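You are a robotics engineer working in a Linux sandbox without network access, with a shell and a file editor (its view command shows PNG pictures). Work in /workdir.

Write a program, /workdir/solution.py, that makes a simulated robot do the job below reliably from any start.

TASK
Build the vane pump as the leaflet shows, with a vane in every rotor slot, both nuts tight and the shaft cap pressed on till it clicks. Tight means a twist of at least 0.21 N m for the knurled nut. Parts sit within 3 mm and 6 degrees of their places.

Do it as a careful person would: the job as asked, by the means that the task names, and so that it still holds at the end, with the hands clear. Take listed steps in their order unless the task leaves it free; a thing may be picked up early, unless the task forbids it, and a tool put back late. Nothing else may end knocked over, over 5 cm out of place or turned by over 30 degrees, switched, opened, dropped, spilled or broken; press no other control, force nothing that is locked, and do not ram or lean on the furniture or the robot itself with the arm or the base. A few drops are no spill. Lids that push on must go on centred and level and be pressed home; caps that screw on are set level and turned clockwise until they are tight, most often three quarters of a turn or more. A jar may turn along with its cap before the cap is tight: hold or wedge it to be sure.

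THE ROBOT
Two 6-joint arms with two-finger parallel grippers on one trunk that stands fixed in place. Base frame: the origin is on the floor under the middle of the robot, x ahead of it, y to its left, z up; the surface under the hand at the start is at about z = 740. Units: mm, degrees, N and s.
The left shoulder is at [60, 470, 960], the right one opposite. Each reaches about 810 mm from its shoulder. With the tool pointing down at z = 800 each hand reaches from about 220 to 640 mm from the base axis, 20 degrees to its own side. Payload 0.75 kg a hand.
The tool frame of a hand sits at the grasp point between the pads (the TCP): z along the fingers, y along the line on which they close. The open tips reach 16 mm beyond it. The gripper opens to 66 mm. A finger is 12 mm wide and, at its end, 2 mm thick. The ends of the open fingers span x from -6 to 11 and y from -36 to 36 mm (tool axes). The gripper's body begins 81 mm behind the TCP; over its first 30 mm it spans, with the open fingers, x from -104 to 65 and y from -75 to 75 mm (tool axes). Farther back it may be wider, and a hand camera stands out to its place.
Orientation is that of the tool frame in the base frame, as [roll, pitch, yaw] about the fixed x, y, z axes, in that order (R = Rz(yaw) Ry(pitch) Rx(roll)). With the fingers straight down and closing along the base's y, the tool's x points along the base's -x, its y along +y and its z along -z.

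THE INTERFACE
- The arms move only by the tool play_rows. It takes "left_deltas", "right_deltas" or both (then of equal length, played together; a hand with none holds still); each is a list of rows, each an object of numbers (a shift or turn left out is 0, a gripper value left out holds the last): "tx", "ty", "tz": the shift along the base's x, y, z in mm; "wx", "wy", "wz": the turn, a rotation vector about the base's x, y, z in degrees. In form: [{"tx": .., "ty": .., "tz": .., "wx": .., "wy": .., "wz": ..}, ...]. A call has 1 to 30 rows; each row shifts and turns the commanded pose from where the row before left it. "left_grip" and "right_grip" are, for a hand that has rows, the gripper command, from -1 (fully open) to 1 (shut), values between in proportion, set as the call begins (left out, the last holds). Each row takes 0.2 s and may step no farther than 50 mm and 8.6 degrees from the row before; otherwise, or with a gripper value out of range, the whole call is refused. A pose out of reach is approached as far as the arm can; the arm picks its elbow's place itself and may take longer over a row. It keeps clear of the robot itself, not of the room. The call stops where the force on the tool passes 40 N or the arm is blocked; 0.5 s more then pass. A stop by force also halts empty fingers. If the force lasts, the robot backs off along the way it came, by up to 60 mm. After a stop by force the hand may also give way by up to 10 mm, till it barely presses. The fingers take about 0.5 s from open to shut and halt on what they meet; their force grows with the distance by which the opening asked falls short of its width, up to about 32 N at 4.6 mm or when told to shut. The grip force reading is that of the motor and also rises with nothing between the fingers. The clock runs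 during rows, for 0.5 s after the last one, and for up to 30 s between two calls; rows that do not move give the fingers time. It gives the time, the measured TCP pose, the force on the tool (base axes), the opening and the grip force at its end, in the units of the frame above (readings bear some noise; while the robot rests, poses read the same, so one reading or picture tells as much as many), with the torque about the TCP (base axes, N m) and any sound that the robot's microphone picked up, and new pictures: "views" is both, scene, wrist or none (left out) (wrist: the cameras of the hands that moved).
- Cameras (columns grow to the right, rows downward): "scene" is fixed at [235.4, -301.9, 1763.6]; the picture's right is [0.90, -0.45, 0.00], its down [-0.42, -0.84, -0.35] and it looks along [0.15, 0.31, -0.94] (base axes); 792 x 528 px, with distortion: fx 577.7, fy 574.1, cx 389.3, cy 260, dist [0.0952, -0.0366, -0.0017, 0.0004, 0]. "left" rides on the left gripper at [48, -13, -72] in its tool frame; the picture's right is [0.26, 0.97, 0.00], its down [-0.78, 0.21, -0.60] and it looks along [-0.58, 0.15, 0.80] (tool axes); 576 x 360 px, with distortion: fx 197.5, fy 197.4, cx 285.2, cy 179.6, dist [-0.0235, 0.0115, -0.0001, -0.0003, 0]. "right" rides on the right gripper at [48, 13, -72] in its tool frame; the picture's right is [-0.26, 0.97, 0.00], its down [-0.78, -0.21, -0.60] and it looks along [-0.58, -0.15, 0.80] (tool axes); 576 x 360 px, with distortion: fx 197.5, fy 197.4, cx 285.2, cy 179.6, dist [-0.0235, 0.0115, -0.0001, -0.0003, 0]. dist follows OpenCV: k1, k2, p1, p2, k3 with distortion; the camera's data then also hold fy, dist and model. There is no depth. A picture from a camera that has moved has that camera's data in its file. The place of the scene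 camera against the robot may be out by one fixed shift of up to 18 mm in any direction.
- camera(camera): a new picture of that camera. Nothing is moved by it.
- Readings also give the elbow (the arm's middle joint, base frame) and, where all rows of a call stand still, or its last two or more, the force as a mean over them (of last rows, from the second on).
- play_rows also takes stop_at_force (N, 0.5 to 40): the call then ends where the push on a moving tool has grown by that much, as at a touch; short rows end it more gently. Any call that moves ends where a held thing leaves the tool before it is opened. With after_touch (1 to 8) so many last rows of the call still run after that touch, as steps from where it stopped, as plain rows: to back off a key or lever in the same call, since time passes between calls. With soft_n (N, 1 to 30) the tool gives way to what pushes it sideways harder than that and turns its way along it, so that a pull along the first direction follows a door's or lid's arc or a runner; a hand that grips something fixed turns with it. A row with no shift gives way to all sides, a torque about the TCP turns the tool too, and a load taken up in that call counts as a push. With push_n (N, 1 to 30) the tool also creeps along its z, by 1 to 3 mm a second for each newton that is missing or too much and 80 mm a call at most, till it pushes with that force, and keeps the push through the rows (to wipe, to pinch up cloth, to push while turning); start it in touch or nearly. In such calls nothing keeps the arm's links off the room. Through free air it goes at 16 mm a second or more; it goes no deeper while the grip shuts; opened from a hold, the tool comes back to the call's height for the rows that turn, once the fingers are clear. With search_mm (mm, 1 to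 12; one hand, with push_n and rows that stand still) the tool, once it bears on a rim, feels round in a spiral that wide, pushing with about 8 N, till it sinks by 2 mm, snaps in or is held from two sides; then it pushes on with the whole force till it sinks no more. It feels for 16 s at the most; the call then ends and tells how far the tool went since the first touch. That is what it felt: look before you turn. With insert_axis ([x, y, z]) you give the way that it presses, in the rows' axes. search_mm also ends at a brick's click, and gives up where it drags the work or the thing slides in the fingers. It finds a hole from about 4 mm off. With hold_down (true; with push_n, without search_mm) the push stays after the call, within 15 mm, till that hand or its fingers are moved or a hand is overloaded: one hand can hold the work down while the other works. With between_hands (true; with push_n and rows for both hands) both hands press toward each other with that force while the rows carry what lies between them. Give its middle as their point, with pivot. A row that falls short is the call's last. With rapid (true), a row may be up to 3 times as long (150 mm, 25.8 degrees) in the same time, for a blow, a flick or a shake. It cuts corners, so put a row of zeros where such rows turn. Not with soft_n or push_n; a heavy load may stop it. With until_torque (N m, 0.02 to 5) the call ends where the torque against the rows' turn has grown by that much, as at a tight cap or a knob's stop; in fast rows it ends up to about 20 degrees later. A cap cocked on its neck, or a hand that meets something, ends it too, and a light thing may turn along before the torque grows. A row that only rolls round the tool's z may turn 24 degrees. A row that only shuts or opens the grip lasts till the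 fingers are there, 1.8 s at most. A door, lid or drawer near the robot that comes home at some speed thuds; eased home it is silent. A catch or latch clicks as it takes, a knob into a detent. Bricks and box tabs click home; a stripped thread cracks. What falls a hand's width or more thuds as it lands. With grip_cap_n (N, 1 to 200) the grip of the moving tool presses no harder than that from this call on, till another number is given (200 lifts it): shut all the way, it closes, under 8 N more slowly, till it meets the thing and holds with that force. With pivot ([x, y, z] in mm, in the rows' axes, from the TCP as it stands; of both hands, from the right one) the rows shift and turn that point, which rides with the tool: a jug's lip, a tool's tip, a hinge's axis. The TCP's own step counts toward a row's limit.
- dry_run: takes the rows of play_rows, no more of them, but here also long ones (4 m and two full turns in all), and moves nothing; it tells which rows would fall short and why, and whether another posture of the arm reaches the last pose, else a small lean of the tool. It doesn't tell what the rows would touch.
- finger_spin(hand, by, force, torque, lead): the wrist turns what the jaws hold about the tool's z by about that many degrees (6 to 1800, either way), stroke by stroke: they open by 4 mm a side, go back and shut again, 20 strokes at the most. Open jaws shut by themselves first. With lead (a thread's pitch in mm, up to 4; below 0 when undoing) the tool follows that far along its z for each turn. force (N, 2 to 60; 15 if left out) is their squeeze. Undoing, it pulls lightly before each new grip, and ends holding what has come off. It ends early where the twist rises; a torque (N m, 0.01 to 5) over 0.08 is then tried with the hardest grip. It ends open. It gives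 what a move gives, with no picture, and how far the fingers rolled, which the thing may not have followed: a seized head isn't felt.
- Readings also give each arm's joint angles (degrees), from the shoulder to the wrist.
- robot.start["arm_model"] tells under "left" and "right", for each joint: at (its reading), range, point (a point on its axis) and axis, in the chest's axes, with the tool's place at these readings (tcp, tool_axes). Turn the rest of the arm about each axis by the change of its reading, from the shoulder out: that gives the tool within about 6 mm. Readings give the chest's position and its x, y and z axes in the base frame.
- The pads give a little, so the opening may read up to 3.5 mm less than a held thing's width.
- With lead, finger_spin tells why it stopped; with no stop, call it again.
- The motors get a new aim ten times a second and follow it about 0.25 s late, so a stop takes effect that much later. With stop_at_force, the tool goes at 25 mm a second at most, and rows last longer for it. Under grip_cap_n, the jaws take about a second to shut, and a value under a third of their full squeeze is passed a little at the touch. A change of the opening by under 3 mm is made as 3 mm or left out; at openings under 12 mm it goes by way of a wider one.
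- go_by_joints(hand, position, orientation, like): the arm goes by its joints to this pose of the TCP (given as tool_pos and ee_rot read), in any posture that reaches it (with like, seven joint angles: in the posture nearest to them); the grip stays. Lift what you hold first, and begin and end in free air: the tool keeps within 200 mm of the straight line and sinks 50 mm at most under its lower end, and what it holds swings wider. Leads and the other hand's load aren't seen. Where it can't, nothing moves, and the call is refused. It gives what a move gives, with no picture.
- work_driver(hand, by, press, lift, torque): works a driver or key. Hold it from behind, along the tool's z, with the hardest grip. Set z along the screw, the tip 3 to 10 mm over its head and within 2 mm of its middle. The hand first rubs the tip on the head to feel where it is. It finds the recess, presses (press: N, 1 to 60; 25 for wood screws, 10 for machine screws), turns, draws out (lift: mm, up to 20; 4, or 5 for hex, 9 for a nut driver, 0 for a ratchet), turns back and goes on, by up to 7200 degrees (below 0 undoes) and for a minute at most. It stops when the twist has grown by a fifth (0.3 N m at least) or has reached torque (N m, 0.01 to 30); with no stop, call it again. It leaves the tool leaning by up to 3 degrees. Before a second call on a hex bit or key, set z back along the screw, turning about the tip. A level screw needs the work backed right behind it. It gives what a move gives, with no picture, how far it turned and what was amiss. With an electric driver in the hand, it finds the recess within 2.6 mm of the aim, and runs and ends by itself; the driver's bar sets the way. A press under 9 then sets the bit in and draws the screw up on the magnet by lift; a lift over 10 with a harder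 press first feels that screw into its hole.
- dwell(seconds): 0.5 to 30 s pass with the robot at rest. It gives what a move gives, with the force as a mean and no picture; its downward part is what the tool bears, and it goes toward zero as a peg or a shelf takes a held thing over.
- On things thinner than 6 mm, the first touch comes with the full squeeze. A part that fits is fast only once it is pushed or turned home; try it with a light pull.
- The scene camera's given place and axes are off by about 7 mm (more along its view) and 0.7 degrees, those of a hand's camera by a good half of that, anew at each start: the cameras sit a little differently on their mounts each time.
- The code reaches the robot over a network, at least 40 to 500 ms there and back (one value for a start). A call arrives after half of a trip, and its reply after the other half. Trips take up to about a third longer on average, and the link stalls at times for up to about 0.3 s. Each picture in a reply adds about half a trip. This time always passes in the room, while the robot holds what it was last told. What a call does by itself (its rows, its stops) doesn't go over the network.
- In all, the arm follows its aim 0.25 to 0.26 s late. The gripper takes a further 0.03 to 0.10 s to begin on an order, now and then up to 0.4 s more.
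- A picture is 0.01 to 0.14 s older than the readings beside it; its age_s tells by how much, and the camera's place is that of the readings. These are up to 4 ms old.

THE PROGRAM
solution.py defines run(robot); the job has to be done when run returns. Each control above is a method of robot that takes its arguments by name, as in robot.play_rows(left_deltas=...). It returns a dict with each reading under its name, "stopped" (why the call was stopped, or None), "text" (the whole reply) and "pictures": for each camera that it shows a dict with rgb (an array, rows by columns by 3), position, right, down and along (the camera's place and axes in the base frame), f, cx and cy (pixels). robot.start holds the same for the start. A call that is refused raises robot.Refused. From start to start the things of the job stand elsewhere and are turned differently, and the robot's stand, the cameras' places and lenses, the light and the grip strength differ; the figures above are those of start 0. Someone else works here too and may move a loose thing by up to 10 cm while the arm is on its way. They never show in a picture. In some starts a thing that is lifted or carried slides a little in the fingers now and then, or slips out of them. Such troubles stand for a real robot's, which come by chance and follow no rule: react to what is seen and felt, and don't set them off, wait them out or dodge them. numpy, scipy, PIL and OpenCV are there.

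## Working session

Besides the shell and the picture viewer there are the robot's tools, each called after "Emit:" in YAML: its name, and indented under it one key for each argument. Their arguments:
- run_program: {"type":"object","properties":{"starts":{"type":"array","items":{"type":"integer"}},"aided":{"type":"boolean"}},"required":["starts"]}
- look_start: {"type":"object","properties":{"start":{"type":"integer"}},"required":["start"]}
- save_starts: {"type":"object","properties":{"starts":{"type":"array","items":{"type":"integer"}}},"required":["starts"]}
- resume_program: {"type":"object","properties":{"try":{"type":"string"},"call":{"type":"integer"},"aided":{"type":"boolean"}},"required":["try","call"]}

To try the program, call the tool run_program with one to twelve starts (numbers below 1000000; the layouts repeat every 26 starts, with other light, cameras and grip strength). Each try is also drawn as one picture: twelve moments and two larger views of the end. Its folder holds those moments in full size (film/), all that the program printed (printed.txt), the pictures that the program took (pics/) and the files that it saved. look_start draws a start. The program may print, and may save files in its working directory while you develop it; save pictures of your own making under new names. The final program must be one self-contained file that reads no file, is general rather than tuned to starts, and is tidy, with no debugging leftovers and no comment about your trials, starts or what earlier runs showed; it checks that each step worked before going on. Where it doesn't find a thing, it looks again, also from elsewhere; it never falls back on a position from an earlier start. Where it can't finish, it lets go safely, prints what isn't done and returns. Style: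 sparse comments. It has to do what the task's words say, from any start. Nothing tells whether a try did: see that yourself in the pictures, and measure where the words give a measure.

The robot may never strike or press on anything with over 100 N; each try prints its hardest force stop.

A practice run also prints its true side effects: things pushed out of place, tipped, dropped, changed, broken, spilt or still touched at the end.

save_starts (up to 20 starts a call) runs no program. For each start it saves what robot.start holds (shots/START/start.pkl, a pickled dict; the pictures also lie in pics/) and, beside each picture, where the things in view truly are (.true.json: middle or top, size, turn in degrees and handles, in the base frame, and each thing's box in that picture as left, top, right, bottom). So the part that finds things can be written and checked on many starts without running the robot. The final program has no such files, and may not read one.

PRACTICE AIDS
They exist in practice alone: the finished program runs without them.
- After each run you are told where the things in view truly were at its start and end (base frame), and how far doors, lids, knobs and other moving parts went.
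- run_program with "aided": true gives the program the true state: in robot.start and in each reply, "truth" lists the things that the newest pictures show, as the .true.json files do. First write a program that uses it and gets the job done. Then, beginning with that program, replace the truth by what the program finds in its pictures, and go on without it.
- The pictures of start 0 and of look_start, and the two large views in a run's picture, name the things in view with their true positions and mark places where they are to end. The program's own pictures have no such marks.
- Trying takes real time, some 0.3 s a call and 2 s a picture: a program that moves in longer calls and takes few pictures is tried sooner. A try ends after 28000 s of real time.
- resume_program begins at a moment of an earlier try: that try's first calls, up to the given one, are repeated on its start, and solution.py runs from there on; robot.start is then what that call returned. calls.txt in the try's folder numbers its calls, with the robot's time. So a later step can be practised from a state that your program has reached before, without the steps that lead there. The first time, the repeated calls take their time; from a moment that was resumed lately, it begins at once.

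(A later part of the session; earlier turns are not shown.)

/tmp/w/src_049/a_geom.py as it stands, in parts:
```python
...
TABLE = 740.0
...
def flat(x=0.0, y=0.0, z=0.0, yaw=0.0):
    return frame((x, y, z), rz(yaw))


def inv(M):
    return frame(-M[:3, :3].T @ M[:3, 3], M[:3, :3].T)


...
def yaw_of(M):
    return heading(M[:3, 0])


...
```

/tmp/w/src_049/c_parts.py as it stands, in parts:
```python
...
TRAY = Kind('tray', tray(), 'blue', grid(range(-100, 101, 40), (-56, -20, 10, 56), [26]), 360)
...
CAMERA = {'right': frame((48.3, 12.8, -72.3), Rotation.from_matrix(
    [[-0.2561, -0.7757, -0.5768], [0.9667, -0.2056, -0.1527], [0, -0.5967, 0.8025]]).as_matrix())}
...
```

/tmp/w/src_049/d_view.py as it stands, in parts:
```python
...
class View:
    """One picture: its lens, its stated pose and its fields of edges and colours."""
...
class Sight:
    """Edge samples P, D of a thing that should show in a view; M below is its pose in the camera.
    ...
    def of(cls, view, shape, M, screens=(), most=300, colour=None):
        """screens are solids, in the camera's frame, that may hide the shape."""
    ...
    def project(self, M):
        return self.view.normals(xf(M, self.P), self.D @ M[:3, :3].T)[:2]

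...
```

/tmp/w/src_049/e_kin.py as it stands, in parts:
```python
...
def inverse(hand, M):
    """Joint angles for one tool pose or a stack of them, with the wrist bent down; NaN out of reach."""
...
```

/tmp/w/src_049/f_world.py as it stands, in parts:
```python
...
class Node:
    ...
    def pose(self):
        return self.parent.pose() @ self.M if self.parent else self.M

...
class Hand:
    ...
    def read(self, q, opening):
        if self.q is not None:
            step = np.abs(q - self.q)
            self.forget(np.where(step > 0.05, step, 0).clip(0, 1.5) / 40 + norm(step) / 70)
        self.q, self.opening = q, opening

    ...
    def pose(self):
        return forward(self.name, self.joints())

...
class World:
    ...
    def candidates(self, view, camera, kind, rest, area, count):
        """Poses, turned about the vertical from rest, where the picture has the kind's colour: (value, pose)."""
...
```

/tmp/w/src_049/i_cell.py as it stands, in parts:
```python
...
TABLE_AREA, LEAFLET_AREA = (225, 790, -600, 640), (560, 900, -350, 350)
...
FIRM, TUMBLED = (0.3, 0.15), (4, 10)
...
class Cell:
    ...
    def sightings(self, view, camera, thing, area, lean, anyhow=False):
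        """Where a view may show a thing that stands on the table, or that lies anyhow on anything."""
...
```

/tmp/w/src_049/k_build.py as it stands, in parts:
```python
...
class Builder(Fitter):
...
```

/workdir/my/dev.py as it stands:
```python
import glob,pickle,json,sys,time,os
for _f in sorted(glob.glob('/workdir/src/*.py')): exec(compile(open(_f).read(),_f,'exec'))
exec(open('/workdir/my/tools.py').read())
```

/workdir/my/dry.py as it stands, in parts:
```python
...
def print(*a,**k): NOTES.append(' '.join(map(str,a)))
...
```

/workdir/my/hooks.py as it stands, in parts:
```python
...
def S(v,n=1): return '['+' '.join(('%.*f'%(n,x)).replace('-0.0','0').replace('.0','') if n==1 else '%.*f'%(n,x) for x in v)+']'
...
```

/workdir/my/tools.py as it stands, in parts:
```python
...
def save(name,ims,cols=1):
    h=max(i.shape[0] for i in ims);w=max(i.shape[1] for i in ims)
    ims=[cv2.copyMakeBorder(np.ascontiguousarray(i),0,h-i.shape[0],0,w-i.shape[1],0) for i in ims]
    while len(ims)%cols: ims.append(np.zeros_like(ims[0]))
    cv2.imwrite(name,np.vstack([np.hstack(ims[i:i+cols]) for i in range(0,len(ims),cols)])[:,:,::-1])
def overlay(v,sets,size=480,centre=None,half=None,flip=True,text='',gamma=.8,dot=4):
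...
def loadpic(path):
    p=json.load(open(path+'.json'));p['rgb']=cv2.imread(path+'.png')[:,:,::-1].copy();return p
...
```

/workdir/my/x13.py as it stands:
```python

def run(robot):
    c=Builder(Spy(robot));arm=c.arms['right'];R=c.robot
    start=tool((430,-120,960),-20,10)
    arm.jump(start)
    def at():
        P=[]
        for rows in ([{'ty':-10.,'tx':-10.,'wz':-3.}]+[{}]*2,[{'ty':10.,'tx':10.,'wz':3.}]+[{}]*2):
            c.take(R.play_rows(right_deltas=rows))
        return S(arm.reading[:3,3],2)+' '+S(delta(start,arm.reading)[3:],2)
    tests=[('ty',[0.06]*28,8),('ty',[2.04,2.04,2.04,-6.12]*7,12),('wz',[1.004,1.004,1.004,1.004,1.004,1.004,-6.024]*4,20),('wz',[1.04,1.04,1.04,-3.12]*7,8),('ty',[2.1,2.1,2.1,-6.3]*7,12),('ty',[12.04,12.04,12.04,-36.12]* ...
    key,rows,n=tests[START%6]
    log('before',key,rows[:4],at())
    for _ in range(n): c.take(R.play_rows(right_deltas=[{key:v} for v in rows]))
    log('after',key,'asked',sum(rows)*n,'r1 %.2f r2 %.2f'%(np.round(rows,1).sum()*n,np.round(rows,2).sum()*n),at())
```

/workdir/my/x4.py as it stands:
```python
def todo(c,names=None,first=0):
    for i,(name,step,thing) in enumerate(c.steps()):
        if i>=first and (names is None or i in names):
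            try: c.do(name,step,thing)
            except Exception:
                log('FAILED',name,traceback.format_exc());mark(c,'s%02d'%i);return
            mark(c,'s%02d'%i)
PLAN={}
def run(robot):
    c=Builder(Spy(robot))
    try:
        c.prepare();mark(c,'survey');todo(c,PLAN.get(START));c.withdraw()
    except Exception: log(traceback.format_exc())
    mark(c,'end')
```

View /workdir/my/a.png

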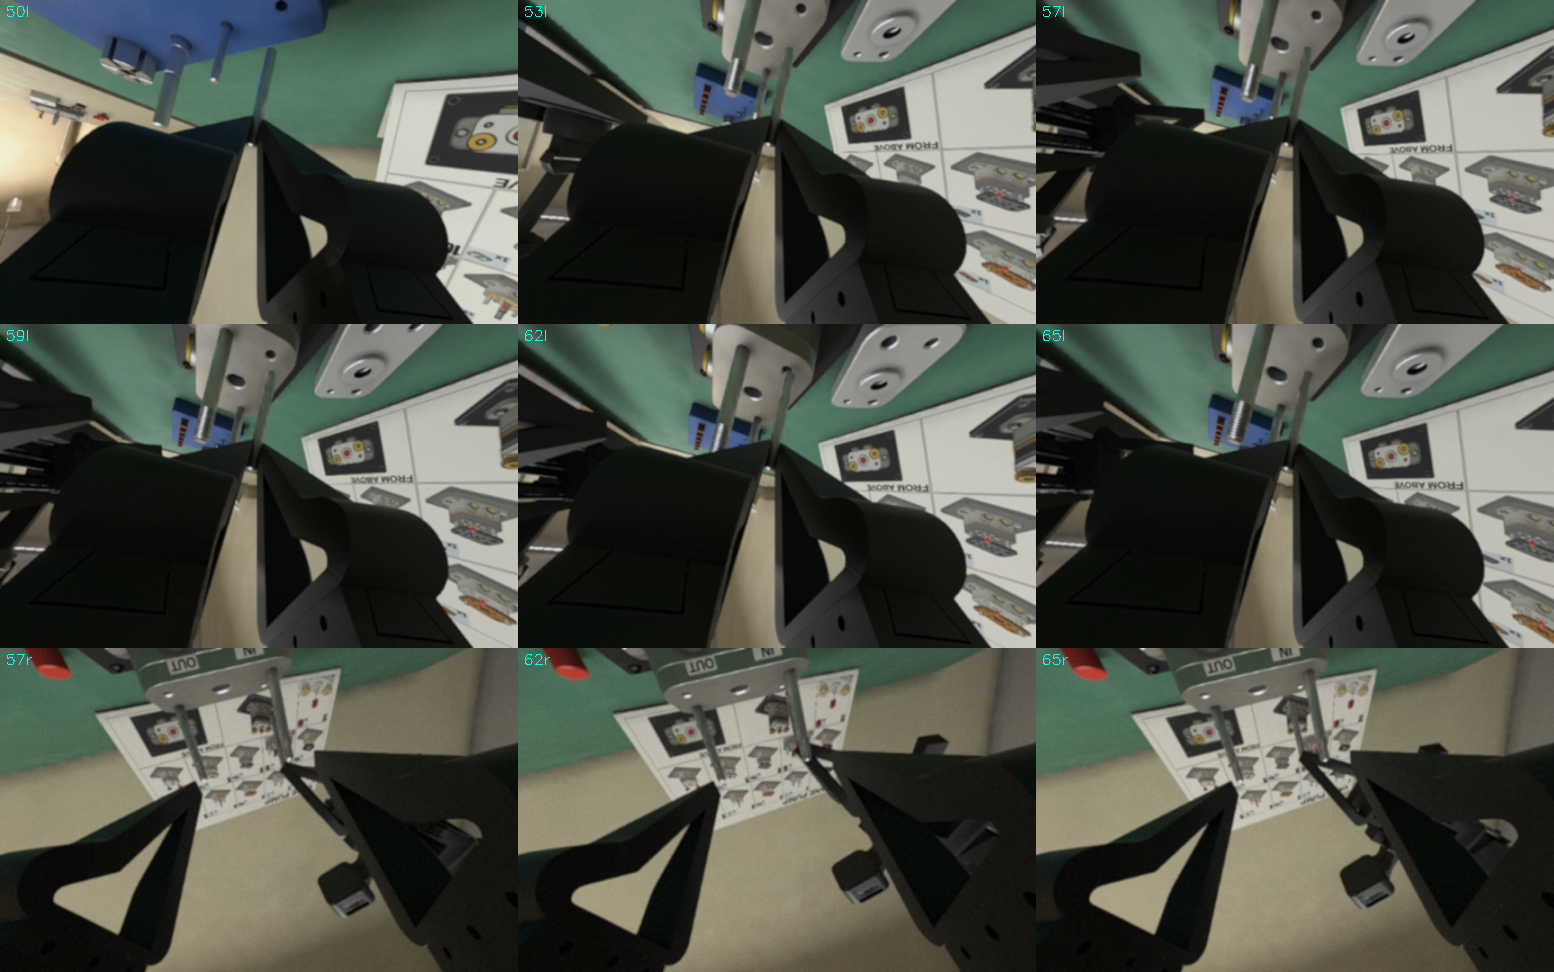

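```bash
cd /workdir && cat /tmp/w/s1016.py; cat /tmp/w/ed.py; cat /tmp/w/z.py; cat my/build.sh; grep -n "TRAY\b\|BOARD\b\|^BASE" src/c_parts.py; cat src/d_view.py
```

```text
exec(open('/tmp/w/z.py').read())
log=lambda *a:print(*a)
R='runs/049_start1016/pics/'
class Rob:
    Refused=Refused
    start=pickle.load(open('shots/2/start.pkl','rb'))
Rob.start['pictures']['scene']=loadpic(R+'000_scene')
c=Builder(Rob);c.world.scene.put(None, View(Rob.start['pictures']['scene']).pose, (16, 16, 20, 0.7, 0.7, 0.7))
print(c.gains)
v=View(loadpic(R+'022_scene'),c.gains['scene'])
for t in (c.leaflet,c.tray,c.base,c.board,c.cover,c.ring,c.cap,*c.nuts):
    area=LEAFLET_AREA if t is c.leaflet else TABLE_AREA
    if t is c.tray: print([('%.2f'%s,S(p[:3,3],0),'%.0f'%yaw_of(p)) for s,p in c.world.candidates(v,c.world.scene,TRAY,flat(z=TABLE),area,6)])
    f=c.sightings(v,c.world.scene,t,area,LEANS.get(t.kind,FIRM))
    print(nm(t),[('%.2f'%s,S(p[:3,3],0),'%.0f'%yaw_of(p)) for s,p,_ in f[:4]])
    c.seek(v,c.world.scene,t,area,0.55 if t.kind in LEANS else 0.4)
save('my/a.png',[np.uint8(np.dstack([v.likeness('blue')*255]*3)),np.uint8(v.rgb.clip(0,255))],2)
import os;os.chdir('/workdir')
def sub(p,a,b,n=1):
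    p='src/'+[f for f in os.listdir('src') if f.startswith(p+'_')][0] if len(p)==1 else p
    s=open(p).read();assert s.count(a)>=1,(p,a);open(p,'w').write(s.replace(a,b,n))
def between(p,a,b,new):
    p='src/'+[f for f in os.listdir('src') if f.startswith(p+'_')][0] if len(p)==1 else p
    s=open(p).read();i=s.index(a);j=s.index(b,i) if b else len(s);open(p,'w').write(s[:i]+new+s[j:])
exec(open('/workdir/my/dev.py').read())
exec(open('/workdir/my/hooks.py').read())
class Refused(Exception): pass
def reload(run,n):
    st,pics,T,focus=pickle.load(open(f'/workdir/runs/{run}/st/{n:03d}.pkl','rb'));c=loads(st);P={}
    for h,(p,q,o) in pics.items():
        P[c.arms[h]]={**p,'rgb':cv2.imdecode(p['rgb'],1)};c.arms[h].hand.read(q,o)
    if not hasattr(c,'gains'): c.gains=dict(scene=1,left=1,right=1)
    c.snap=lambda *a:P
    return c,list(P),[c.world.things[i] for i in focus],T
def redo(run,n):
    c,arms,focus,T=reload(run,n);_look(c,arms,*focus);return c,arms
def zoom(c,a,things,size=640,**k):
    v=c.views[a];S_=c.world.sights(v,a.hand.camera,things)
    return overlay(v,[si.project(c.world.relative(a.hand.camera,t)[0])[0] for t,si in S_.items()],size=size,dot=4,gamma=.65,**k)
#!/bin/bash
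# build.sh [experiment file]: dev build with hooks; no argument: the clean program
cd /workdir
if [ -z "$1" ]; then cat src/*.py | grep -v '^ *log(' > solution.py; else cat src/*.py my/hooks.py "$1" > solution.py; fi
python -c "import ast;ast.parse(open('/workdir/solution.py').read())"
157:BASE = Kind('pump body', body(), 'dark',
159:TRAY = Kind('tray', tray(), 'blue', grid(range(-100, 101, 40), (-56, -20, 10, 56), [26]), 360)
160:BOARD = Kind('board', board(), 'wood', grid((-114, -65, -15, 15, 65, 114), (-92, -50, 0, 50, 92), [10]), 180)
# ---------------------------------------------------------------- pictures

def log_colours(rgb):
    """log(red / green), log(blue / green) and log(green) of each pixel, and which pixels show the green table."""
    r, g, b = cv2.split(np.log(cv2.GaussianBlur(np.float32(rgb), (0, 0), 0.7) + 4))
    r, b = r - g, b - g
    return r, b, g, (r + b < -0.3) & (np.abs(r - b) < 0.55) & (g > 3.7)


def exposure(picture):
    """The factor that brings a camera's pictures to a common brightness."""
    _, _, g, table = log_colours(picture['rgb'])
    return float(np.exp(TABLE_SHADE - np.median(g[table]))) if table.mean() > 0.06 else 1.0


class View:
    """One picture: its lens, its stated pose and its fields of edges and colours."""

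    def __init__(self, picture, gain=1.0, tones=(0, 999)):
        self.rgb = np.float32(picture['rgb']) * gain
        self.size = np.array(self.rgb.shape[1::-1])
        u, _, vt = np.linalg.svd(np.array([picture['right'], picture['down'], picture['along']], float).T)
        self.pose = frame(picture['position'], u @ vt)
        self.K = np.array([[picture['f'], 0, picture['cx']],
                           [0, picture.get('fy', picture['f']), picture['cy']], [0, 0, 1]], float)
        self.dist = np.array(picture.get('dist', np.zeros(5)), float)
        self.limit = (self.rays([(0, 0), self.size])[:, :2] ** 2).sum(1).max() * 1.1
        soft = cv2.GaussianBlur(np.sqrt(np.clip(self.rgb, *tones) + 10) * 16, (0, 0), 0.75)
        gx, gy = (cv2.Scharr(soft, -1, *d, scale=1 / 32) for d in ((1, 0), (0, 1)))
        self.energy = np.dstack([(gx * gx - gy * gy).sum(2), (2 * gx * gy).sum(2)])
        strength = np.hypot(self.energy[..., 0], self.energy[..., 1])
        self.faint = max(2.6 * np.sqrt(np.median(strength[::3, ::3])), 3.0)
        self.field = self.energy / (strength + (1.5 * self.faint) ** 2)[..., None]
        self.colours = {}

    def tints(self):
        """Each pixel's colour, less the camera's cast as it shows on the green table."""
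        r, b, g, table = log_colours(self.rgb)
        if table.mean() > 0.06:
            r, b = r - np.median(r[table]) + TABLE_TINT[0], b - np.median(b[table]) + TABLE_TINT[1]
        return r, b, g

    def likeness(self, colour):
        if colour not in self.colours:
            off = sum(((c - m) / s) ** 2 for c, m, s in zip(self.tints, *COLOURS[colour]))
            self.colours[colour] = 1 / (1 + (off / 4) ** 3)
        return self.colours[colour]

    def at(self, image, uv):
        uv = np.clip(uv + 0.5, 0, self.size - 1).astype(int)
        return image[uv[..., 1], uv[..., 0]]

    def sample(self, image, C):
        return self.at(image, self.pixels(C))

    def ground_edges(self, C):
        """The field of edge directions in the axes of a grid of points C."""
        uv = self.pixels(C)
        e = self.sample(cv2.GaussianBlur(self.field, (0, 0), 1.0), C) * self.shows(C)[..., None]
        half = np.arctan2(e[..., 1], e[..., 0]) / 2
        nx, ny = ((np.gradient(uv, axis=k) * np.stack([np.cos(half), np.sin(half)], -1)).sum(-1) for k in (1, 0))
        out = np.dstack([nx * nx - ny * ny, 2 * nx * ny]) * (norm(e, axis=-1) / (nx * nx + ny * ny + 1e-9))[..., None]
        return cv2.GaussianBlur(out.astype(np.float32), (0, 0), 0.7)

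    def pixels(self, C):
        z = np.maximum(C[..., 2], 1e-3)
        x, y = C[..., 0] / z, C[..., 1] / z
        r = np.minimum(x * x + y * y, self.limit)
        k1, k2, p1, p2, k3 = self.dist
        g = 1 + r * (k1 + r * (k2 + r * k3))
        return np.stack([self.K[0, 0] * (x * g + 2 * p1 * x * y + p2 * (r + 2 * x * x)) + self.K[0, 2],
                         self.K[1, 1] * (y * g + p1 * (r + 2 * y * y) + 2 * p2 * x * y) + self.K[1, 2]], -1)

    def rays(self, uv):
        n = cv2.undistortPoints(np.array(uv, float).reshape(-1, 1, 2), self.K, self.dist)[:, 0]
        return np.c_[n, np.ones(len(n))]

    def shows(self, C):
        uv = self.pixels(C)
        return (C[..., 2] > 15) & (uv > 3).all(-1) & (uv < self.size - 4).all(-1)

    def normals(self, C, D):
        """Pixels of edge samples, the edges' normals there and the pixel length each stands for."""
        uv, ahead = self.pixels(np.stack([C, C + 0.05 * D]))
        t = (ahead - uv) * 20
        length = norm(t, axis=-1) + 1e-9
        return uv, t[..., ::-1] * (1, -1) / length[..., None], length * SPACING

    def edges_near(self, uv, n, spread):
        """Offset along n of the likeliest edge near each pixel, and the trust in it."""
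        reach = int(2.2 * spread + 2)
        d = np.arange(-reach, reach + 0.1, 0.5)
        at = (uv[:, None] + d[None, :, None] * n[:, None]).astype(np.float32)
        e = cv2.remap(self.energy, at[..., 0], at[..., 1], cv2.INTER_CUBIC)
        g = np.sqrt(np.maximum(e[..., 0] * (n[:, :1] ** 2 - n[:, 1:] ** 2) + e[..., 1] * 2 * n[:, :1] * n[:, 1:], 0))
        a, b, c = g[:, :-2], g[:, 1:-1], g[:, 2:]
        peak = (b >= a) & (b > c)
        offset = d[1:-1] + peak * 0.25 * (a - c) / np.minimum(a - 2 * b + c, -1e-6)
        trust = peak * b * b / (b * b + self.faint ** 2) * np.exp(-0.5 * (offset / spread) ** 2)
        pick = np.arange(len(uv)), (trust * (b + 3 * self.faint) ** 0.3).argmax(1)
        return offset[pick], trust[pick]


class Sight:
    """Edge samples P, D of a thing that should show in a view; M below is its pose in the camera.

    If a colour is given, the edges should have it on one side at least."""

    def __init__(self, view, P, D, weight, colour=None):
        self.view, self.P, self.D, self.weight, self.colour = view, P, D, weight, colour
        self.size = weight.sum()

    @classmethod
    def of(cls, view, shape, M, screens=(), most=300, colour=None):
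        """screens are solids, in the camera's frame, that may hide the shape."""
        eye = inv(M)[:3, 3]
        P, D = shape.outline(eye)
        keep = view.shows(xf(M, P)) & ~hidden(shape.solids, eye, P)
        P, D = P[keep], D[keep]
        length = view.normals(xf(M, P), D @ M[:3, :3].T)[2]
        step = max(2.0, length.sum() / most)
        keep = np.diff(np.floor(np.cumsum(length) / step), prepend=0) > 0
        keep[keep] = ~hidden(screens, np.zeros(3), xf(M, P[keep]))
        return cls(view, P[keep], D[keep], np.clip(length[keep], step, max(step, 6.0)) / 4, colour)

    def project(self, M):
        return self.view.normals(xf(M, self.P), self.D @ M[:3, :3].T)[:2]

    def score(self, M, spread=1.0):
        """Share of the edges that the picture bears out."""
        if len(self.P) < 4:
            return 0.0
        uv, n = self.project(M)
        score = np.average(self.view.edges_near(uv, n, spread)[1], weights=self.weight)
        if self.colour:
            sides = self.view.at(self.view.likeness(self.colour), np.array([uv + 2 * n, uv - 2 * n]))
            score *= min(np.average(sides.max(0), weights=self.weight) + 0.12, 1)
        return score

    def slopes(self, M, n):
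        """How far each sample moves along n for a small shift and turn of the thing in its own axes."""
        C = xf(M, self.P)
        a = n * self.view.K[[0, 1], [0, 1]] / C[:, 2:]
        a = np.c_[a, -(a * C[:, :2]).sum(1) / C[:, 2]] @ M[:3, :3]
        return np.c_[a, np.cross(self.P, a) * DEG]

    def blur(self, M, cov):
        """How many pixels the edges may be off, given the pose's covariance."""
        J = self.slopes(M, self.project(M)[1])
        return np.sqrt(np.percentile(((J @ cov) * J).sum(1), 80).clip(0))

    def terms(self, M, spread):
        uv, n = self.project(M)
        offset, trust = self.view.edges_near(uv, n, spread)
        J = self.slopes(M, n)
        w = trust * self.weight / (0.6 + 0.5 * spread ** 2)
        return J.T @ (J * w[:, None]), J.T @ (w * offset)

    def settle(self, M, prior, cov, spreads):
        """Pose near M that fits the edges best, drawn toward prior by its covariance."""
        for spread in spreads:
            H, g = self.terms(M, spread)
            M = M @ nudge(np.linalg.solve(np.eye(6) + cov @ H, cov @ g - local_delta(prior, M)))
        return M

    def shifts(self, M, reach, count=3):
        """Poses like M, shifted in the picture by up to reach, that lie best on its edges: (score, pose)."""
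        uv, n = self.project(M)
        field = cv2.copyMakeBorder(self.view.field, reach, reach, reach, reach, cv2.BORDER_CONSTANT)
        windows = np.lib.stride_tricks.sliding_window_view(field, (2 * reach + 1,) * 2, axis=(0, 1))
        u, v = np.clip(uv.round(), 0, self.view.size - 1).astype(int).T
        direction = np.c_[n[:, 0] ** 2 - n[:, 1] ** 2, 2 * n[:, 0] * n[:, 1]] * (self.weight / self.size)[:, None]
        total = cv2.GaussianBlur(np.tensordot(direction.astype(np.float32), windows[v, u], 2), (0, 0), 0.9)
        v, u = np.nonzero(total >= cv2.dilate(total, np.ones((5, 5))))
        found, middle = [], uv.mean(0)
        for i in np.argsort(-total[v, u])[:count]:
            a, b = (r / norm(r) for r in self.view.rays([middle, middle + (u[i] - reach, v[i] - reach)]))
            found.append((total[v[i], u[i]], frame(R=turn(np.cross(a, b) / DEG)) @ M))
        return found

    def search(self, prior, cov, tries=4):
        """The pose within the prior's covariance that the picture bears out best, and its score."""
        blur, starts = self.blur(prior, cov), [prior]
        information = np.linalg.inv(cov + np.eye(6) * 1e-3)

        def surprise(M):
            d = local_delta(prior, M)
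            return d @ information @ d

        if blur > 1.6:
            J = self.slopes(prior, self.project(prior)[1])
            n = self.project(prior)[1]
            J -= n @ np.linalg.lstsq(n, J, rcond=1e-3)[0]
            root = np.linalg.cholesky(cov + np.eye(6) * 1e-6)
            _, warp, modes = np.linalg.svd(J @ root / np.sqrt(len(J)), full_matrices=False)
            steps = [np.linspace(-2.2, 2.2, 2 * min(int(w / 1.3), most) + 1) if w > 1.3 else [0]
                     for w, most in zip(warp, (3, 1))]
            found = []
            for a in itertools.product(*steps):
                for value, M in self.shifts(prior @ nudge(root @ modes[:2].T @ a), int(min(3 * blur + 2, 45))):
                    found.append((value - 0.004 * np.dot(a, a), M))
            starts += [M for _, M in sorted(found, key=lambda f: -f[0])[:tries]]
        wide = min(max(blur, 1.3), 3.0)
        poses = [self.settle(M, prior, cov, (wide, wide, 0.5 * wide + 0.6, 1.3, 1.1)) for M in starts]
        scores = [self.score(M) - surprise(M) * min(0.006, 0.25 / self.size) for M in poses]
        return poses[int(np.argmax(scores))], max(scores)
```

```bash
cd /workdir && cat src/c_parts.py
```

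```text
# ---------------------------------------------------------------- the things of the job

STUDS = ((35, 13), (-35, -13))
DOWELS = ((-35, 13), (35, -13))
STUD_TOP = 61.0
BODY_TOP = TABLE + 62
OPEN = 66.0
UPRIGHT = np.eye(4)


class Hold:
    """A way to take a thing that lies in a rest: across width, at x along it, with the fingertips down to height.

    A spare hold only serves to move the thing to a handier place."""

    def __init__(self, width, height, azimuths=(0,), curved=False, x=0.0, tilts=(-40, 65), roll=0, price=0.0,
                 spare=False, rest=UPRIGHT):
        self.width, self.height, self.azimuths, self.curved = width, height, np.array(azimuths), curved
        self.x, self.tilts, self.roll, self.price, self.spare, self.rest = x, tilts, roll, price, spare, rest
        self.wide = min(width + (12 if x else 18), OPEN)
        self.loose = min(width + (7 if curved or width > 20 else 4.5), OPEN)

    def suits(self, pose):
        return abs(tilt_of(pose) - tilt_of(self.rest)) < 45


class Kind:
    """A kind of thing. Its frame stands at the middle of its foot; spots are points of its colour.

    It looks the same turned by period (0: round). Its rests are the ways it can lie, upright first."""

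    def __init__(self, name, shape, colour, spots, period, weight=0.0, *holds):
        self.name, self.shape, self.colour, self.period = name, shape, colour, period
        self.spots, self.weight, self.holds = np.array(spots, float), weight, holds
        self.rests = list({rest.tobytes(): rest for rest in [UPRIGHT] + [hold.rest for hold in holds]}.values())
        self.low, self.high = shape.skin.min(0), shape.skin.max(0)
        self.height = self.high[2]
        self.middle = (self.low + self.high) / 2
        self.radius = norm(self.high - self.middle)
        self.slant = max(3, 100 / self.radius)
        self.edge_colour = colour if colour == 'brown' else None

    def attitude(self, pose):
        """Which of its own directions is up at a pose, with those that look alike taken as one."""
        x, y, z = pose[2, :3]
        return np.array([abs(x), abs(y), z]) if self.period == 180 else np.array([np.hypot(x, y), 0, z])

    def level(self, pose, height):
        """The nearest pose in which it rests on level ground at a height."""
        rest = min(self.rests, key=lambda r: norm(self.attitude(r) - self.attitude(pose)))
        return flat(*xf(pose, self.middle)[:2], height, heading(pose[:3, :3] @ rest[0, :3])) @ rest

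    def depth(self, hold):
        """How far the fingertips reach down past the top."""
        return xf(hold.rest, self.shape.skin)[:, 2].max() - hold.height


def grid(xs, ys, zs):
    return list(itertools.product(xs, ys, zs))


def plate(height, bevel, bore=None, ports=False):
    s = Shape().block(48, 29, 15.5, 0, height, bevel=bevel)
    for z in (0, height):
        for stud, dowel in zip(STUDS, DOWELS):
            s.arc(stud, 4.4, z).arc(dowel, 3.2, z)
        if bore:
            s.arc((0, 0), bore[0], z, r2=bore[1])
        for x, y, _ in grid((-15, 15), (-8.8, 8.8), [0] * ports):
            s.arc((x, y), 2.2, z)
    return s


def body():
    s = Shape().block(48, 29, 15.5, -10.5, 0, edges='ts', bevel=0.2).block(47, 28, 15, -47, -10.5, edges='')
    s.block(87.3, 57.2, 4.5, -62, -47, edges='t').block(71, 25, 10, -47, -38, edges='').arc((0, 0), 7.1, 0)
    for stud, dowel, side in zip(STUDS, DOWELS, (1, -1)):
        s.rod(3.8, 0, STUD_TOP - 1.5, stud, 's').rod(2.75, STUD_TOP - 1.5, STUD_TOP, stud, 't').arc(dowel, 3.05, 0)
        s.block(11, 5, 0, -35, -13, (19 * side, -34), edges='')
        s.path([(19.1 * side + 9.5 * np.cos(a), -39.7, 9.5 * np.sin(a) - 24.1) for a in np.arange(0, 361, 15) * DEG])
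        s.path([(x * side, -29.1, z) for x, z in zip((10.8, 27.1, 27.1, 10.8, 10.8), (-2.8, -2.8, -10.4, -10.4, -2.8))])
    return s


def rotor():
    s = Shape().rod(21.5, 0, 22, edges='s', bevel=0.3)
    for k in range(6):
        M = flat(yaw=60 * k)
        s.arc((0, 0), 21.2, 21.7, 60 * k + 8, 60 * k + 52).arc((0, 0), 21.2, 0.3, 60 * k + 7, 60 * k + 53)
        s.path(xf(M, [(21, 2.5, 21.7), (9.5, 2.5, 21.7), (9.5, -2.5, 21.7), (21, -2.5, 21.7)]))
        s.path(xf(M, [(6.4, 3.6, 21.7), (6.4, -3.6, 21.7)]))
        for side in (2.3, -2.3):
            s.path(xf(M, [(21.4, side, 1), (21.4, side, 21)]))
    return s


def shaft():
    s = Shape().rod(5.1, 0, 13, edges='bs').rod(7, 13, 30, bevel=0.3).rod(6.7, 30, 52, edges='s')
    return s.rod(5.8, 52, 94, edges='ts', bevel=0.5)


def board():
    s = Shape().block(124, 98, 0, 0, 10)
    for x in (-89, -41, 41, 89):
        s.block(4, 90, 0, 10, 18, (x, 0), edges='t')
    return s


def tray():
    s = Shape().block(110, 64.3, 5.5, 0, 26, (0, -0.7), bevel=0.3)
    return s.arc((-90, 39), 4, 26).arc((-50, 39), 4, 26).arc((0, 39), 8, 26)


def leaflet():
    corners = [(x, y, z) for x, z in ((0, 0), (149, 257)) for y in (-210, 210)]
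    s = Shape().path([corners[k] for k in (0, 1, 3, 2, 0)]).hull(corners + [(200, -210, 0), (200, 210, 0)])
    s.skin = np.vstack([s.skin, s.P[::4]])
    return s


def stand():
    """The robot's own stand, which the hands have to keep clear of."""
    s = Shape().block(190, 650, 0, TABLE, 850, (-8, 0), edges='')
    s.skin = np.array(grid([182], range(-650, 651, 15), [850]), float)
    return s.rod(70, TABLE, 1010, (60, 470), '').rod(70, TABLE, 1010, (60, -470), '')


def round_holds(width, height):
    return [Hold(width, height, curved=True, roll=roll, price=abs(roll) / 12, spare=bool(roll))
            for roll in (0, 8, -8, 15, -15)]


def lying(length, radius, yaw=0):
    """The rest of a thing that lies with its top toward x and its axis at the height radius."""
    return frame((-length / 2, 0, radius), ry(90) @ rz(yaw))


def side_hold(width, height, x, *rest, **more):
    return Hold(width, height, (0, 180), x=x, rest=lying(*rest), **more)


def tumbled_holds(width, x, length):
    return (side_hold(width, width / 2 - 6.5, x, length, width / 2, curved=True, spare=True),
            Hold(width, 2, curved=True, spare=True, rest=frame(UP * length, rx(180))))


def plate_holds(low, height, boss=0.0):
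    """Across the width of a plate that lies upright, stands on an end or lies upside down."""
    return (Hold(58, low), side_hold(58, 41.4, low + 6.6 - height / 2, height, 48, spare=True),
            Hold(58, low + boss, spare=True, rest=frame(UP * height, ry(180))))


def plate_spots(z):
    return grid((-40, -24, 0, 24, 40), (-22, 22), [z]) + grid((-42, -28, 28, 42), [0], [z])


BASE = Kind('pump body', body(), 'dark',
            grid((-75, -40, 0, 40, 75), (-51, 49), [-47]) + grid((-80, 80), (-30, 0, 30), [-47]), 180)
TRAY = Kind('tray', tray(), 'blue', grid(range(-100, 101, 40), (-56, -20, 10, 56), [26]), 360)
BOARD = Kind('board', board(), 'wood', grid((-114, -65, -15, 15, 65, 114), (-92, -50, 0, 50, 92), [10]), 180)
LEAFLET = Kind('leaflet', leaflet(), 'paper',
               [(0.58 * z, y, z) for z in (8, 60, 120, 180) for y in range(-195, 196, 65)], 360)
PIN = Kind('dowel pin', Shape().rod(3, 0, 56, bevel=0.35), 'metal', grid([0], [0], range(4, 56, 6)), 0, 0.1,
           Hold(6, 45, curved=True), side_hold(6, 0.4, 15, 56, 3, curved=True))
SHAFT = Kind('shaft', shaft(), 'metal', grid([0], [0], range(5, 94, 7)), 60, 0.8,
             Hold(11.6, 70, range(0, 60, 10), True), side_hold(11.6, 1, 15, 94, 7, curved=True))
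ROTOR = Kind('rotor', rotor(), 'metal', [rz(30 + 60 * k) @ (15, 0, 22) for k in range(6)], 60, 2.2,
             Hold(43, 10, (-10, 0, 10), True), tumbled_holds(43, 2, 22)[0])
VANE = Kind('vane', Shape().block(5.8, 2.1, 0, 0, 22, bevel=0.25), 'brown', grid((-3, 3), [0], (4, 11, 18)), 180, 0.0,
            Hold(4.2, 14), Hold(4.2, 16, (0, 180), x=4, price=0.4), Hold(11.6, 15, (90,), price=0.3),
            side_hold(11.6, 0.4, 4, 22, 2.1, 90, spare=True), side_hold(4.2, 2, 4, 22, 5.8, spare=True),
            Hold(22, 0.4, (90, -90), price=1, spare=True, rest=lying(22, 2.1, 90)))
BRONZE = Kind('bronze plate', plate(8, 0.3, (7.5, 7.5), True), 'bronze', plate_spots(8), 180, 3.4, *plate_holds(1, 8))
RING = Kind('cam ring', plate(22, 0.3, (25.7, 22.6)), 'iron', grid((-42, -30, 30, 42), (-21, 0, 21), [22]), 180, 5.2,
            *plate_holds(8, 22), Hold(24, 12, (90, -90), x=36, tilts=(-25, 35), price=1.5, spare=True))
STEEL = Kind('steel plate', plate(8, 0.3, (6.5, 6.5), True), 'grey', plate_spots(8), 180, 3.1, *plate_holds(1, 8))
COVER = Kind('cover', plate(13, 0.6).rod(14.3, 13, 18.5, bevel=0.3).arc((0, 0), 5.9, 18.5), 'pale',
             plate_spots(13), 180, 2.0, *plate_holds(2.5, 18.5, 5.5),
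             Hold(28.6, 13, range(0, 180, 20), True, tilts=(-30, 40), price=1.0, spare=True))
NUT = Kind('nut', Shape().rod(14, 10, 22, bevel=0.6).rod(8.7, 0, 10, edges='bs').arc((0, 0), 4.1, 22), 'brass',
           grid((-8, 8), (-8, 8), [17]) + [(0, 0, 12)], 0, 0.5, *round_holds(28, 11.5), *tumbled_holds(28, 5, 22))
CAP = Kind('cap', Shape().rod(9, 0, 16, bevel=0.6).arc((0, 0), 5.9, 0), 'red', grid((-4, 4), (-4, 4), [10]), 0, 0.0,
           *round_holds(18, 5), *tumbled_holds(18, 1, 16))
RING.rests.append(frame((0, 11, 29), rx(90)))
COVER.rests.append(frame((0, 9, 29), rx(90)))
PLATES, SLENDER = (BRONZE, RING, STEEL, COVER), (PIN, SHAFT)
SMALL = (PIN, SHAFT, ROTOR, VANE, NUT, CAP)

TRAY_PLACES = ([(PIN, flat(x, 39, 10)) for x in (-90, -50)] + [(SHAFT, flat(0, 39, 4)), (ROTOR, flat(70, 33, 26))]
               + [(VANE, flat(x, -43, 19, 90)) for x in range(-90, 91, 36)])
BOARD_PLACES = [(BRONZE, flat(65, -52, 18)), (STEEL, flat(65, 52, 18))]

# Colours as middle and spread of log(red / green), log(blue / green) and log(green).
TABLE_TINT, TABLE_SHADE = (-0.29, -0.23), 4.9
COLOURS = {
    'blue': ((-0.42, 0.58, 4.4), (0.3, 0.25, 1.0)),
    'wood': ((0.3, -0.52, 4.8), (0.14, 0.25, 0.7)),
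    'bronze': ((0.4, -0.8, 4.7), (0.17, 0.33, 0.8)),
    'brown': ((0.5, -0.4, 4.0), (0.24, 0.4, 0.9)),
    'brass': ((0.12, -0.9, 4.9), (0.14, 0.32, 0.8)),
    'red': ((1.1, -0.1, 4.1), (0.42, 0.25, 0.9)),
    'dark': ((0.0, 0.02, 3.5), (0.16, 0.16, 0.6)),
    'iron': ((-0.02, 0.02, 3.9), (0.16, 0.16, 0.7)),
    'grey': ((0.0, 0.02, 4.7), (0.12, 0.15, 0.55)),
    'pale': ((0.0, -0.03, 5.2), (0.1, 0.14, 0.45)),
    'paper': ((0.02, -0.08, 5.3), (0.1, 0.13, 0.4)),
    'metal': ((-0.05, -0.03, 4.8), (0.16, 0.16, 0.8)),
}

# ---------------------------------------------------------------- the hand, in its tool frame

PINCH = np.array([3.1, 0.0, 12.0])
CAMERA = {'right': frame((48.3, 12.8, -72.3), Rotation.from_matrix(
    [[-0.2561, -0.7757, -0.5768], [0.9667, -0.2056, -0.1527], [0, -0.5967, 0.8025]]).as_matrix())}
CAMERA['left'] = np.diag([1, -1, 1, 1]) @ CAMERA['right'] @ np.diag([-1, 1, 1, 1])


@functools.lru_cache(None)
def hand_shape(opening):
    s = Shape()
    for side in (1, -1):
        def finger(points):
            return (np.array(points, float) + (0, opening / 2, 0)) * (1, side, 1)
        s.path(finger([(8.6, 3.3, 14.0), (17.7, 23.4, -32.0)])).path(finger([(-2.6, 0.2, 13.9), (-25.7, 6.7, -50.2)]))
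        s.path(finger([(7.2, -0.05, 16.3), (-0.8, -0.05, 16.3)]))
        waist = grid((19.4, -22.3), (5.7, 27.2), [-40.5])
        tip = grid((8.1, -1.8), (0, 2.1), [16.3])
        s.hull(finger(np.vstack(np.linspace(tip, waist, 17))))
        knuckle = ((29, -44), (36, -56), (35, -72), (20, -84), (-32, -65), (-28, -84))
        s.hull(finger(waist + [(x, y, z) for x, z in knuckle for y in (6, 32)]))
    s.hull(grid((-34, 27), (-77, 77), (-79, -130))).hull(grid((30, 68), (-25, 25), (-70, -102)))
    return s.hull(grid((-109, -30), (-30, 30), (-80, -160))).hull(grid((-40, 40), (-40, 40), (-130, -230)))
```

```bash
cd /workdir && export OMP_NUM_THREADS=1; ls runs/049_start1016/pics/*.png | sed 's/.*\///; s/.png//; s/_left/l/; s/_right/r/; s/_scene/s/' | sort -n | tr '\n' ' '; cat > /tmp/w/s1016b.py <<'E'
exec(open('/tmp/w/z.py').read())
log=lambda *a:print(*a)
R='runs/049_start1016/pics/'
class Rob:
    Refused=Refused
    start=pickle.load(open('shots/2/start.pkl','rb'))
for n in ('scene','left','right'): Rob.start['pictures'][n]=loadpic(R+'000_'+n)
ims=[]
for f in sorted(glob.glob(R+'0[2-9]*t.png')):
    c=Builder(Rob);n=f[:-4].split('_')[-1]
    v=View(loadpic(f[:-4]),c.gains[n]);arm=c.arms[n]
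    q=inverse(n,(v.pose@inv(CAMERA[n]))[None])[0];arm.hand.read(q,66)
    cam=arm.hand.camera
    ca=c.world.candidates(v,cam,TRAY,flat(z=TABLE),TABLE_AREA,3)
    fo=c.sightings(v,cam,c.tray,TABLE_AREA,FIRM)
    print(f[-14:],S(v.pose[:3,3],0),[('%.2f'%s,S(p[:2,3],0),'%.0f'%yaw_of(p)) for s,p in ca],'|',[('%.2f'%s,S(p[:3,3],0),'%.0f'%yaw_of(p)) for s,p,_ in fo[:2]])
    sets=[Sight.of(v,TRAY.shape,inv(cam.pose())@p).project(inv(cam.pose())@p)[0] for _,p,_ in fo[:1]]
    ims.append(overlay(v,sets,size=400,centre=v.size/2,half=288,text=f[-14:],dot=3)[75:325])
save('my/a.png',ims,4)
E
rm -f my/a.png; python /tmp/w/s1016b.py
```

```text
000l 000r 000s 003l 006l 011r 013r 022s 028s 031s 033l 036l 041s 044s 047s 049r 052r 054r 057l 059l 062r 065r 069r 073r 075l 078l s/033_left.png [369 477 1058] [] | []
s/036_left.png [403 207 1078] [('0.73', '[575 -195]', '70')] | [('0.72', '[586 -201 736]', '61')]
/049_right.png [219 -483 1041] [] | []
/052_right.png [316 -356 1041] [('0.58', '[545 -190]', '-130'), ('0.50', '[485 -195]', '50'), ('0.39', '[540 -130]', '60')] | [('0.77', '[553 -186 741]', '-128'), ('0.09', '[539 -130 744]', '62')]
/054_right.png [351 -202 996] [('0.32', '[595 -190]', '140'), ('0.32', '[535 -200]', '-130'), ('0.31', '[595 -130]', '-40')] | [('0.76', '[607 -188 727]', '141'), ('0.75', '[542 -196 734]', '-129')]
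s/057_left.png [242 406 999] [('0.76', '[595 -235]', '-90')] | [('0.37', '[637 -313 709]', '-87')]
s/059_left.png [241 506 1002] [('0.25', '[650 -220]', '120')] | []
/062_right.png [559 -499 1029] [('0.67', '[580 -95]', '50'), ('0.66', '[560 -150]', '-110'), ('0.25', '[435 -200]', '30')] | [('0.75', '[570 -172 771]', '-127'), ('0.33', '[583 -86 734]', '47')]
/065_right.png [561 -341 1006] [('0.71', '[560 -165]', '-110'), ('0.64', '[590 -125]', '40')] | [('0.77', '[557 -175 756]', '-127'), ('0.48', '[592 -109 695]', '54')]
/069_right.png [567 -222 961] [('0.66', '[550 -180]', '-130'), ('0.53', '[540 -125]', '140'), ('0.52', '[605 -170]', '-40')] | [('0.64', '[548 -186 742]', '-127'), ('0.25', '[544 -117 737]', '142')]
/073_right.png [508 -192 1004] [('0.31', '[605 -165]', '140'), ('0.30', '[545 -175]', '-130'), ('0.29', '[575 -145]', '140')] | [('0.42', '[604 -94 649]', '143'), ('0.39', '[624 -138 685]', '144')]
s/075_left.png [409 376 1003] [] | []
s/078_left.png [452 515 1007] [] | []
```

View /workdir/my/a.png

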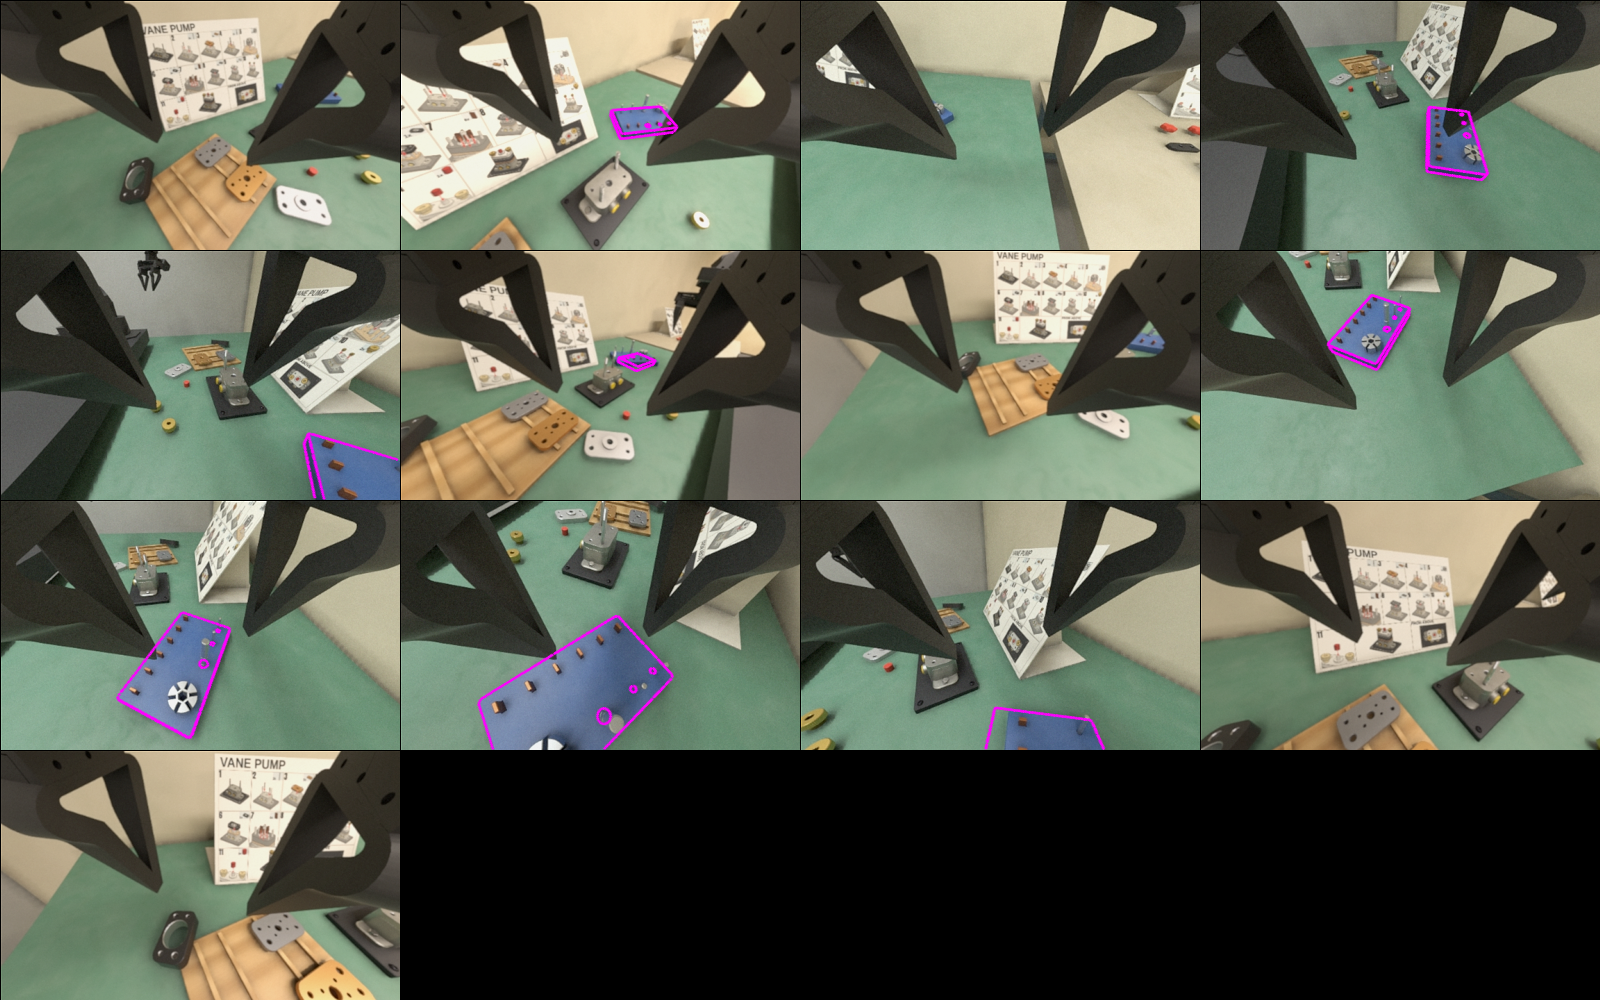

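```bash
cd /workdir && sed 's/^PLAN={}/PLAN={1016:(),1019:(0,)}/' my/x4.py > my/x13.py && my/build.sh my/x13.py
```

```text
(no output)
```

Emit:
run_program:
  starts: [1016,1019]
  aided: true

```text
start 1016: the program ran to its end; ended at 404 s after 172 calls; force stops 0; side effects: none; picture: runs/050_start1016/film.png
truly, at the start (base frame, mm): bronze wear plate middle [429.0, 317.0, 762.0], turned -81.0 degrees; cam ring middle [564.0, 521.0, 759.0], turned 153.0 degrees; steel port plate middle [532.0, 334.0, 762.0], turned -81.0 degrees; pump cover middle [331.0, 256.0, 749.0], turned -138.0 degrees; dowel pin middle [645.0, -143.0, 778.0], turned -124.0 degrees; dowel pin middle [623.0, -176.0, 778.0], turned -124.0 degrees; pump shaft middle [595.0, -218.0, 791.0], turned -124.0 degrees; slotted rotor middle [551.0, -273.0, 777.0], turned -124.0 degrees; pump vane middle [577.0, -97.0, 770.0], turned -34.0 degrees; pump vane middle [557.0, -127.0, 770.0], turned -34.0 degrees; pump vane middle [537.0, -157.0, 770.0], turned -34.0 degrees; pump vane middle [517.0, -187.0, 770.0], turned -34.0 degrees; pump vane middle [497.0, -217.0, 770.0], turned -34.0 degrees; pump vane middle [477.0, -247.0, 770.0], turned -34.0 degrees; knurled nut middle [309.0, 3.0, 751.0], turned 109.0 degrees; knurled nut middle [273.0, 69.0, 751.0], turned 62.0 degrees
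truly, at the end (base frame, mm): bronze wear plate middle [429.0, 317.0, 762.0], turned -81.0 degrees; cam ring middle [564.0, 521.0, 759.0], turned 153.0 degrees; steel port plate middle [532.0, 334.0, 762.0], turned -81.0 degrees; pump cover middle [331.0, 256.0, 749.0], turned -138.0 degrees; dowel pin middle [645.0, -143.0, 778.0], turned -124.0 degrees; dowel pin middle [623.0, -176.0, 778.0], turned -124.0 degrees; pump shaft middle [595.0, -218.0, 791.0], turned -124.0 degrees; slotted rotor middle [551.0, -273.0, 777.0], turned -124.0 degrees; pump vane middle [577.0, -97.0, 770.0], turned -34.0 degrees; pump vane middle [557.0, -127.0, 770.0], turned -34.0 degrees; pump vane middle [537.0, -157.0, 770.0], turned -34.0 degrees; pump vane middle [517.0, -187.0, 770.0], turned -34.0 degrees; pump vane middle [497.0, -217.0, 770.0], turned -34.0 degrees; pump vane middle [477.0, -247.0, 770.0], turned -34.0 degrees; knurled nut middle [309.0, 3.0, 751.0], turned 109.0 degrees; shaft cap middle [355.0, 161.0, 748.0], turned -154.0 degrees

start 1019: the program ran to its end; ended at 568 s after 266 calls; force stops 1, the hardest at 40 N; side effects: none; picture: runs/050_start1019/film.png
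truly, at the start (base frame, mm): bronze wear plate middle [421.0, 325.0, 762.0], turned -95.0 degrees; cam ring middle [397.0, 488.0, 763.0], turned 173.0 degrees; steel port plate middle [524.0, 316.0, 762.0], turned -95.0 degrees; pump cover middle [574.0, 121.0, 756.0], turned -69.0 degrees; dowel pin middle [506.0, -119.0, 778.0], turned -97.0 degrees; dowel pin middle [502.0, -159.0, 778.0], turned -97.0 degrees; pump shaft middle [496.0, -208.0, 791.0], turned -97.0 degrees; slotted rotor middle [481.0, -277.0, 777.0], turned -97.0 degrees; pump vane middle [425.0, -109.0, 770.0], turned -7.0 degrees; pump vane middle [421.0, -145.0, 770.0], turned -7.0 degrees; pump vane middle [416.0, -181.0, 770.0], turned -7.0 degrees; pump vane middle [412.0, -217.0, 770.0], turned -7.0 degrees; pump vane middle [408.0, -252.0, 770.0], turned -7.0 degrees; pump vane middle [404.0, -288.0, 770.0], turned -7.0 degrees; knurled nut middle [487.0, 204.0, 752.0], turned -169.0 degrees; knurled nut middle [348.0, 55.0, 751.0], turned -9.0 degrees
truly, at the end (base frame, mm): bronze wear plate middle [421.0, 325.0, 762.0], turned -95.0 degrees; cam ring middle [397.0, 488.0, 763.0], turned 173.0 degrees; steel port plate middle [524.0, 316.0, 762.0], turned -95.0 degrees; pump cover middle [575.0, 114.0, 755.0], turned -73.0 degrees; dowel pin middle [515.0, -117.0, 794.0], turned -62.0 degrees; dowel pin middle [494.0, -111.0, 778.0], turned -89.0 degrees; pump shaft middle [495.0, -161.0, 791.0], turned -89.0 degrees; slotted rotor middle [490.0, -231.0, 777.0], turned -89.0 degrees; pump vane middle [412.0, -73.0, 770.0], turned 1.0 degrees; pump vane middle [412.0, -109.0, 770.0], turned 1.0 degrees; pump vane middle [413.0, -145.0, 770.0], turned 1.0 degrees; pump vane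 middle [413.0, -181.0, 770.0], turned 1.0 degrees; pump vane middle [414.0, -217.0, 770.0], turned 1.0 degrees; pump vane middle [415.0, -253.0, 770.0], turned 1.0 degrees; knurled nut middle [487.0, 204.0, 752.0], turned -169.0 degrees; knurled nut middle [348.0, 55.0, 751.0], turned -9.0 degrees
```

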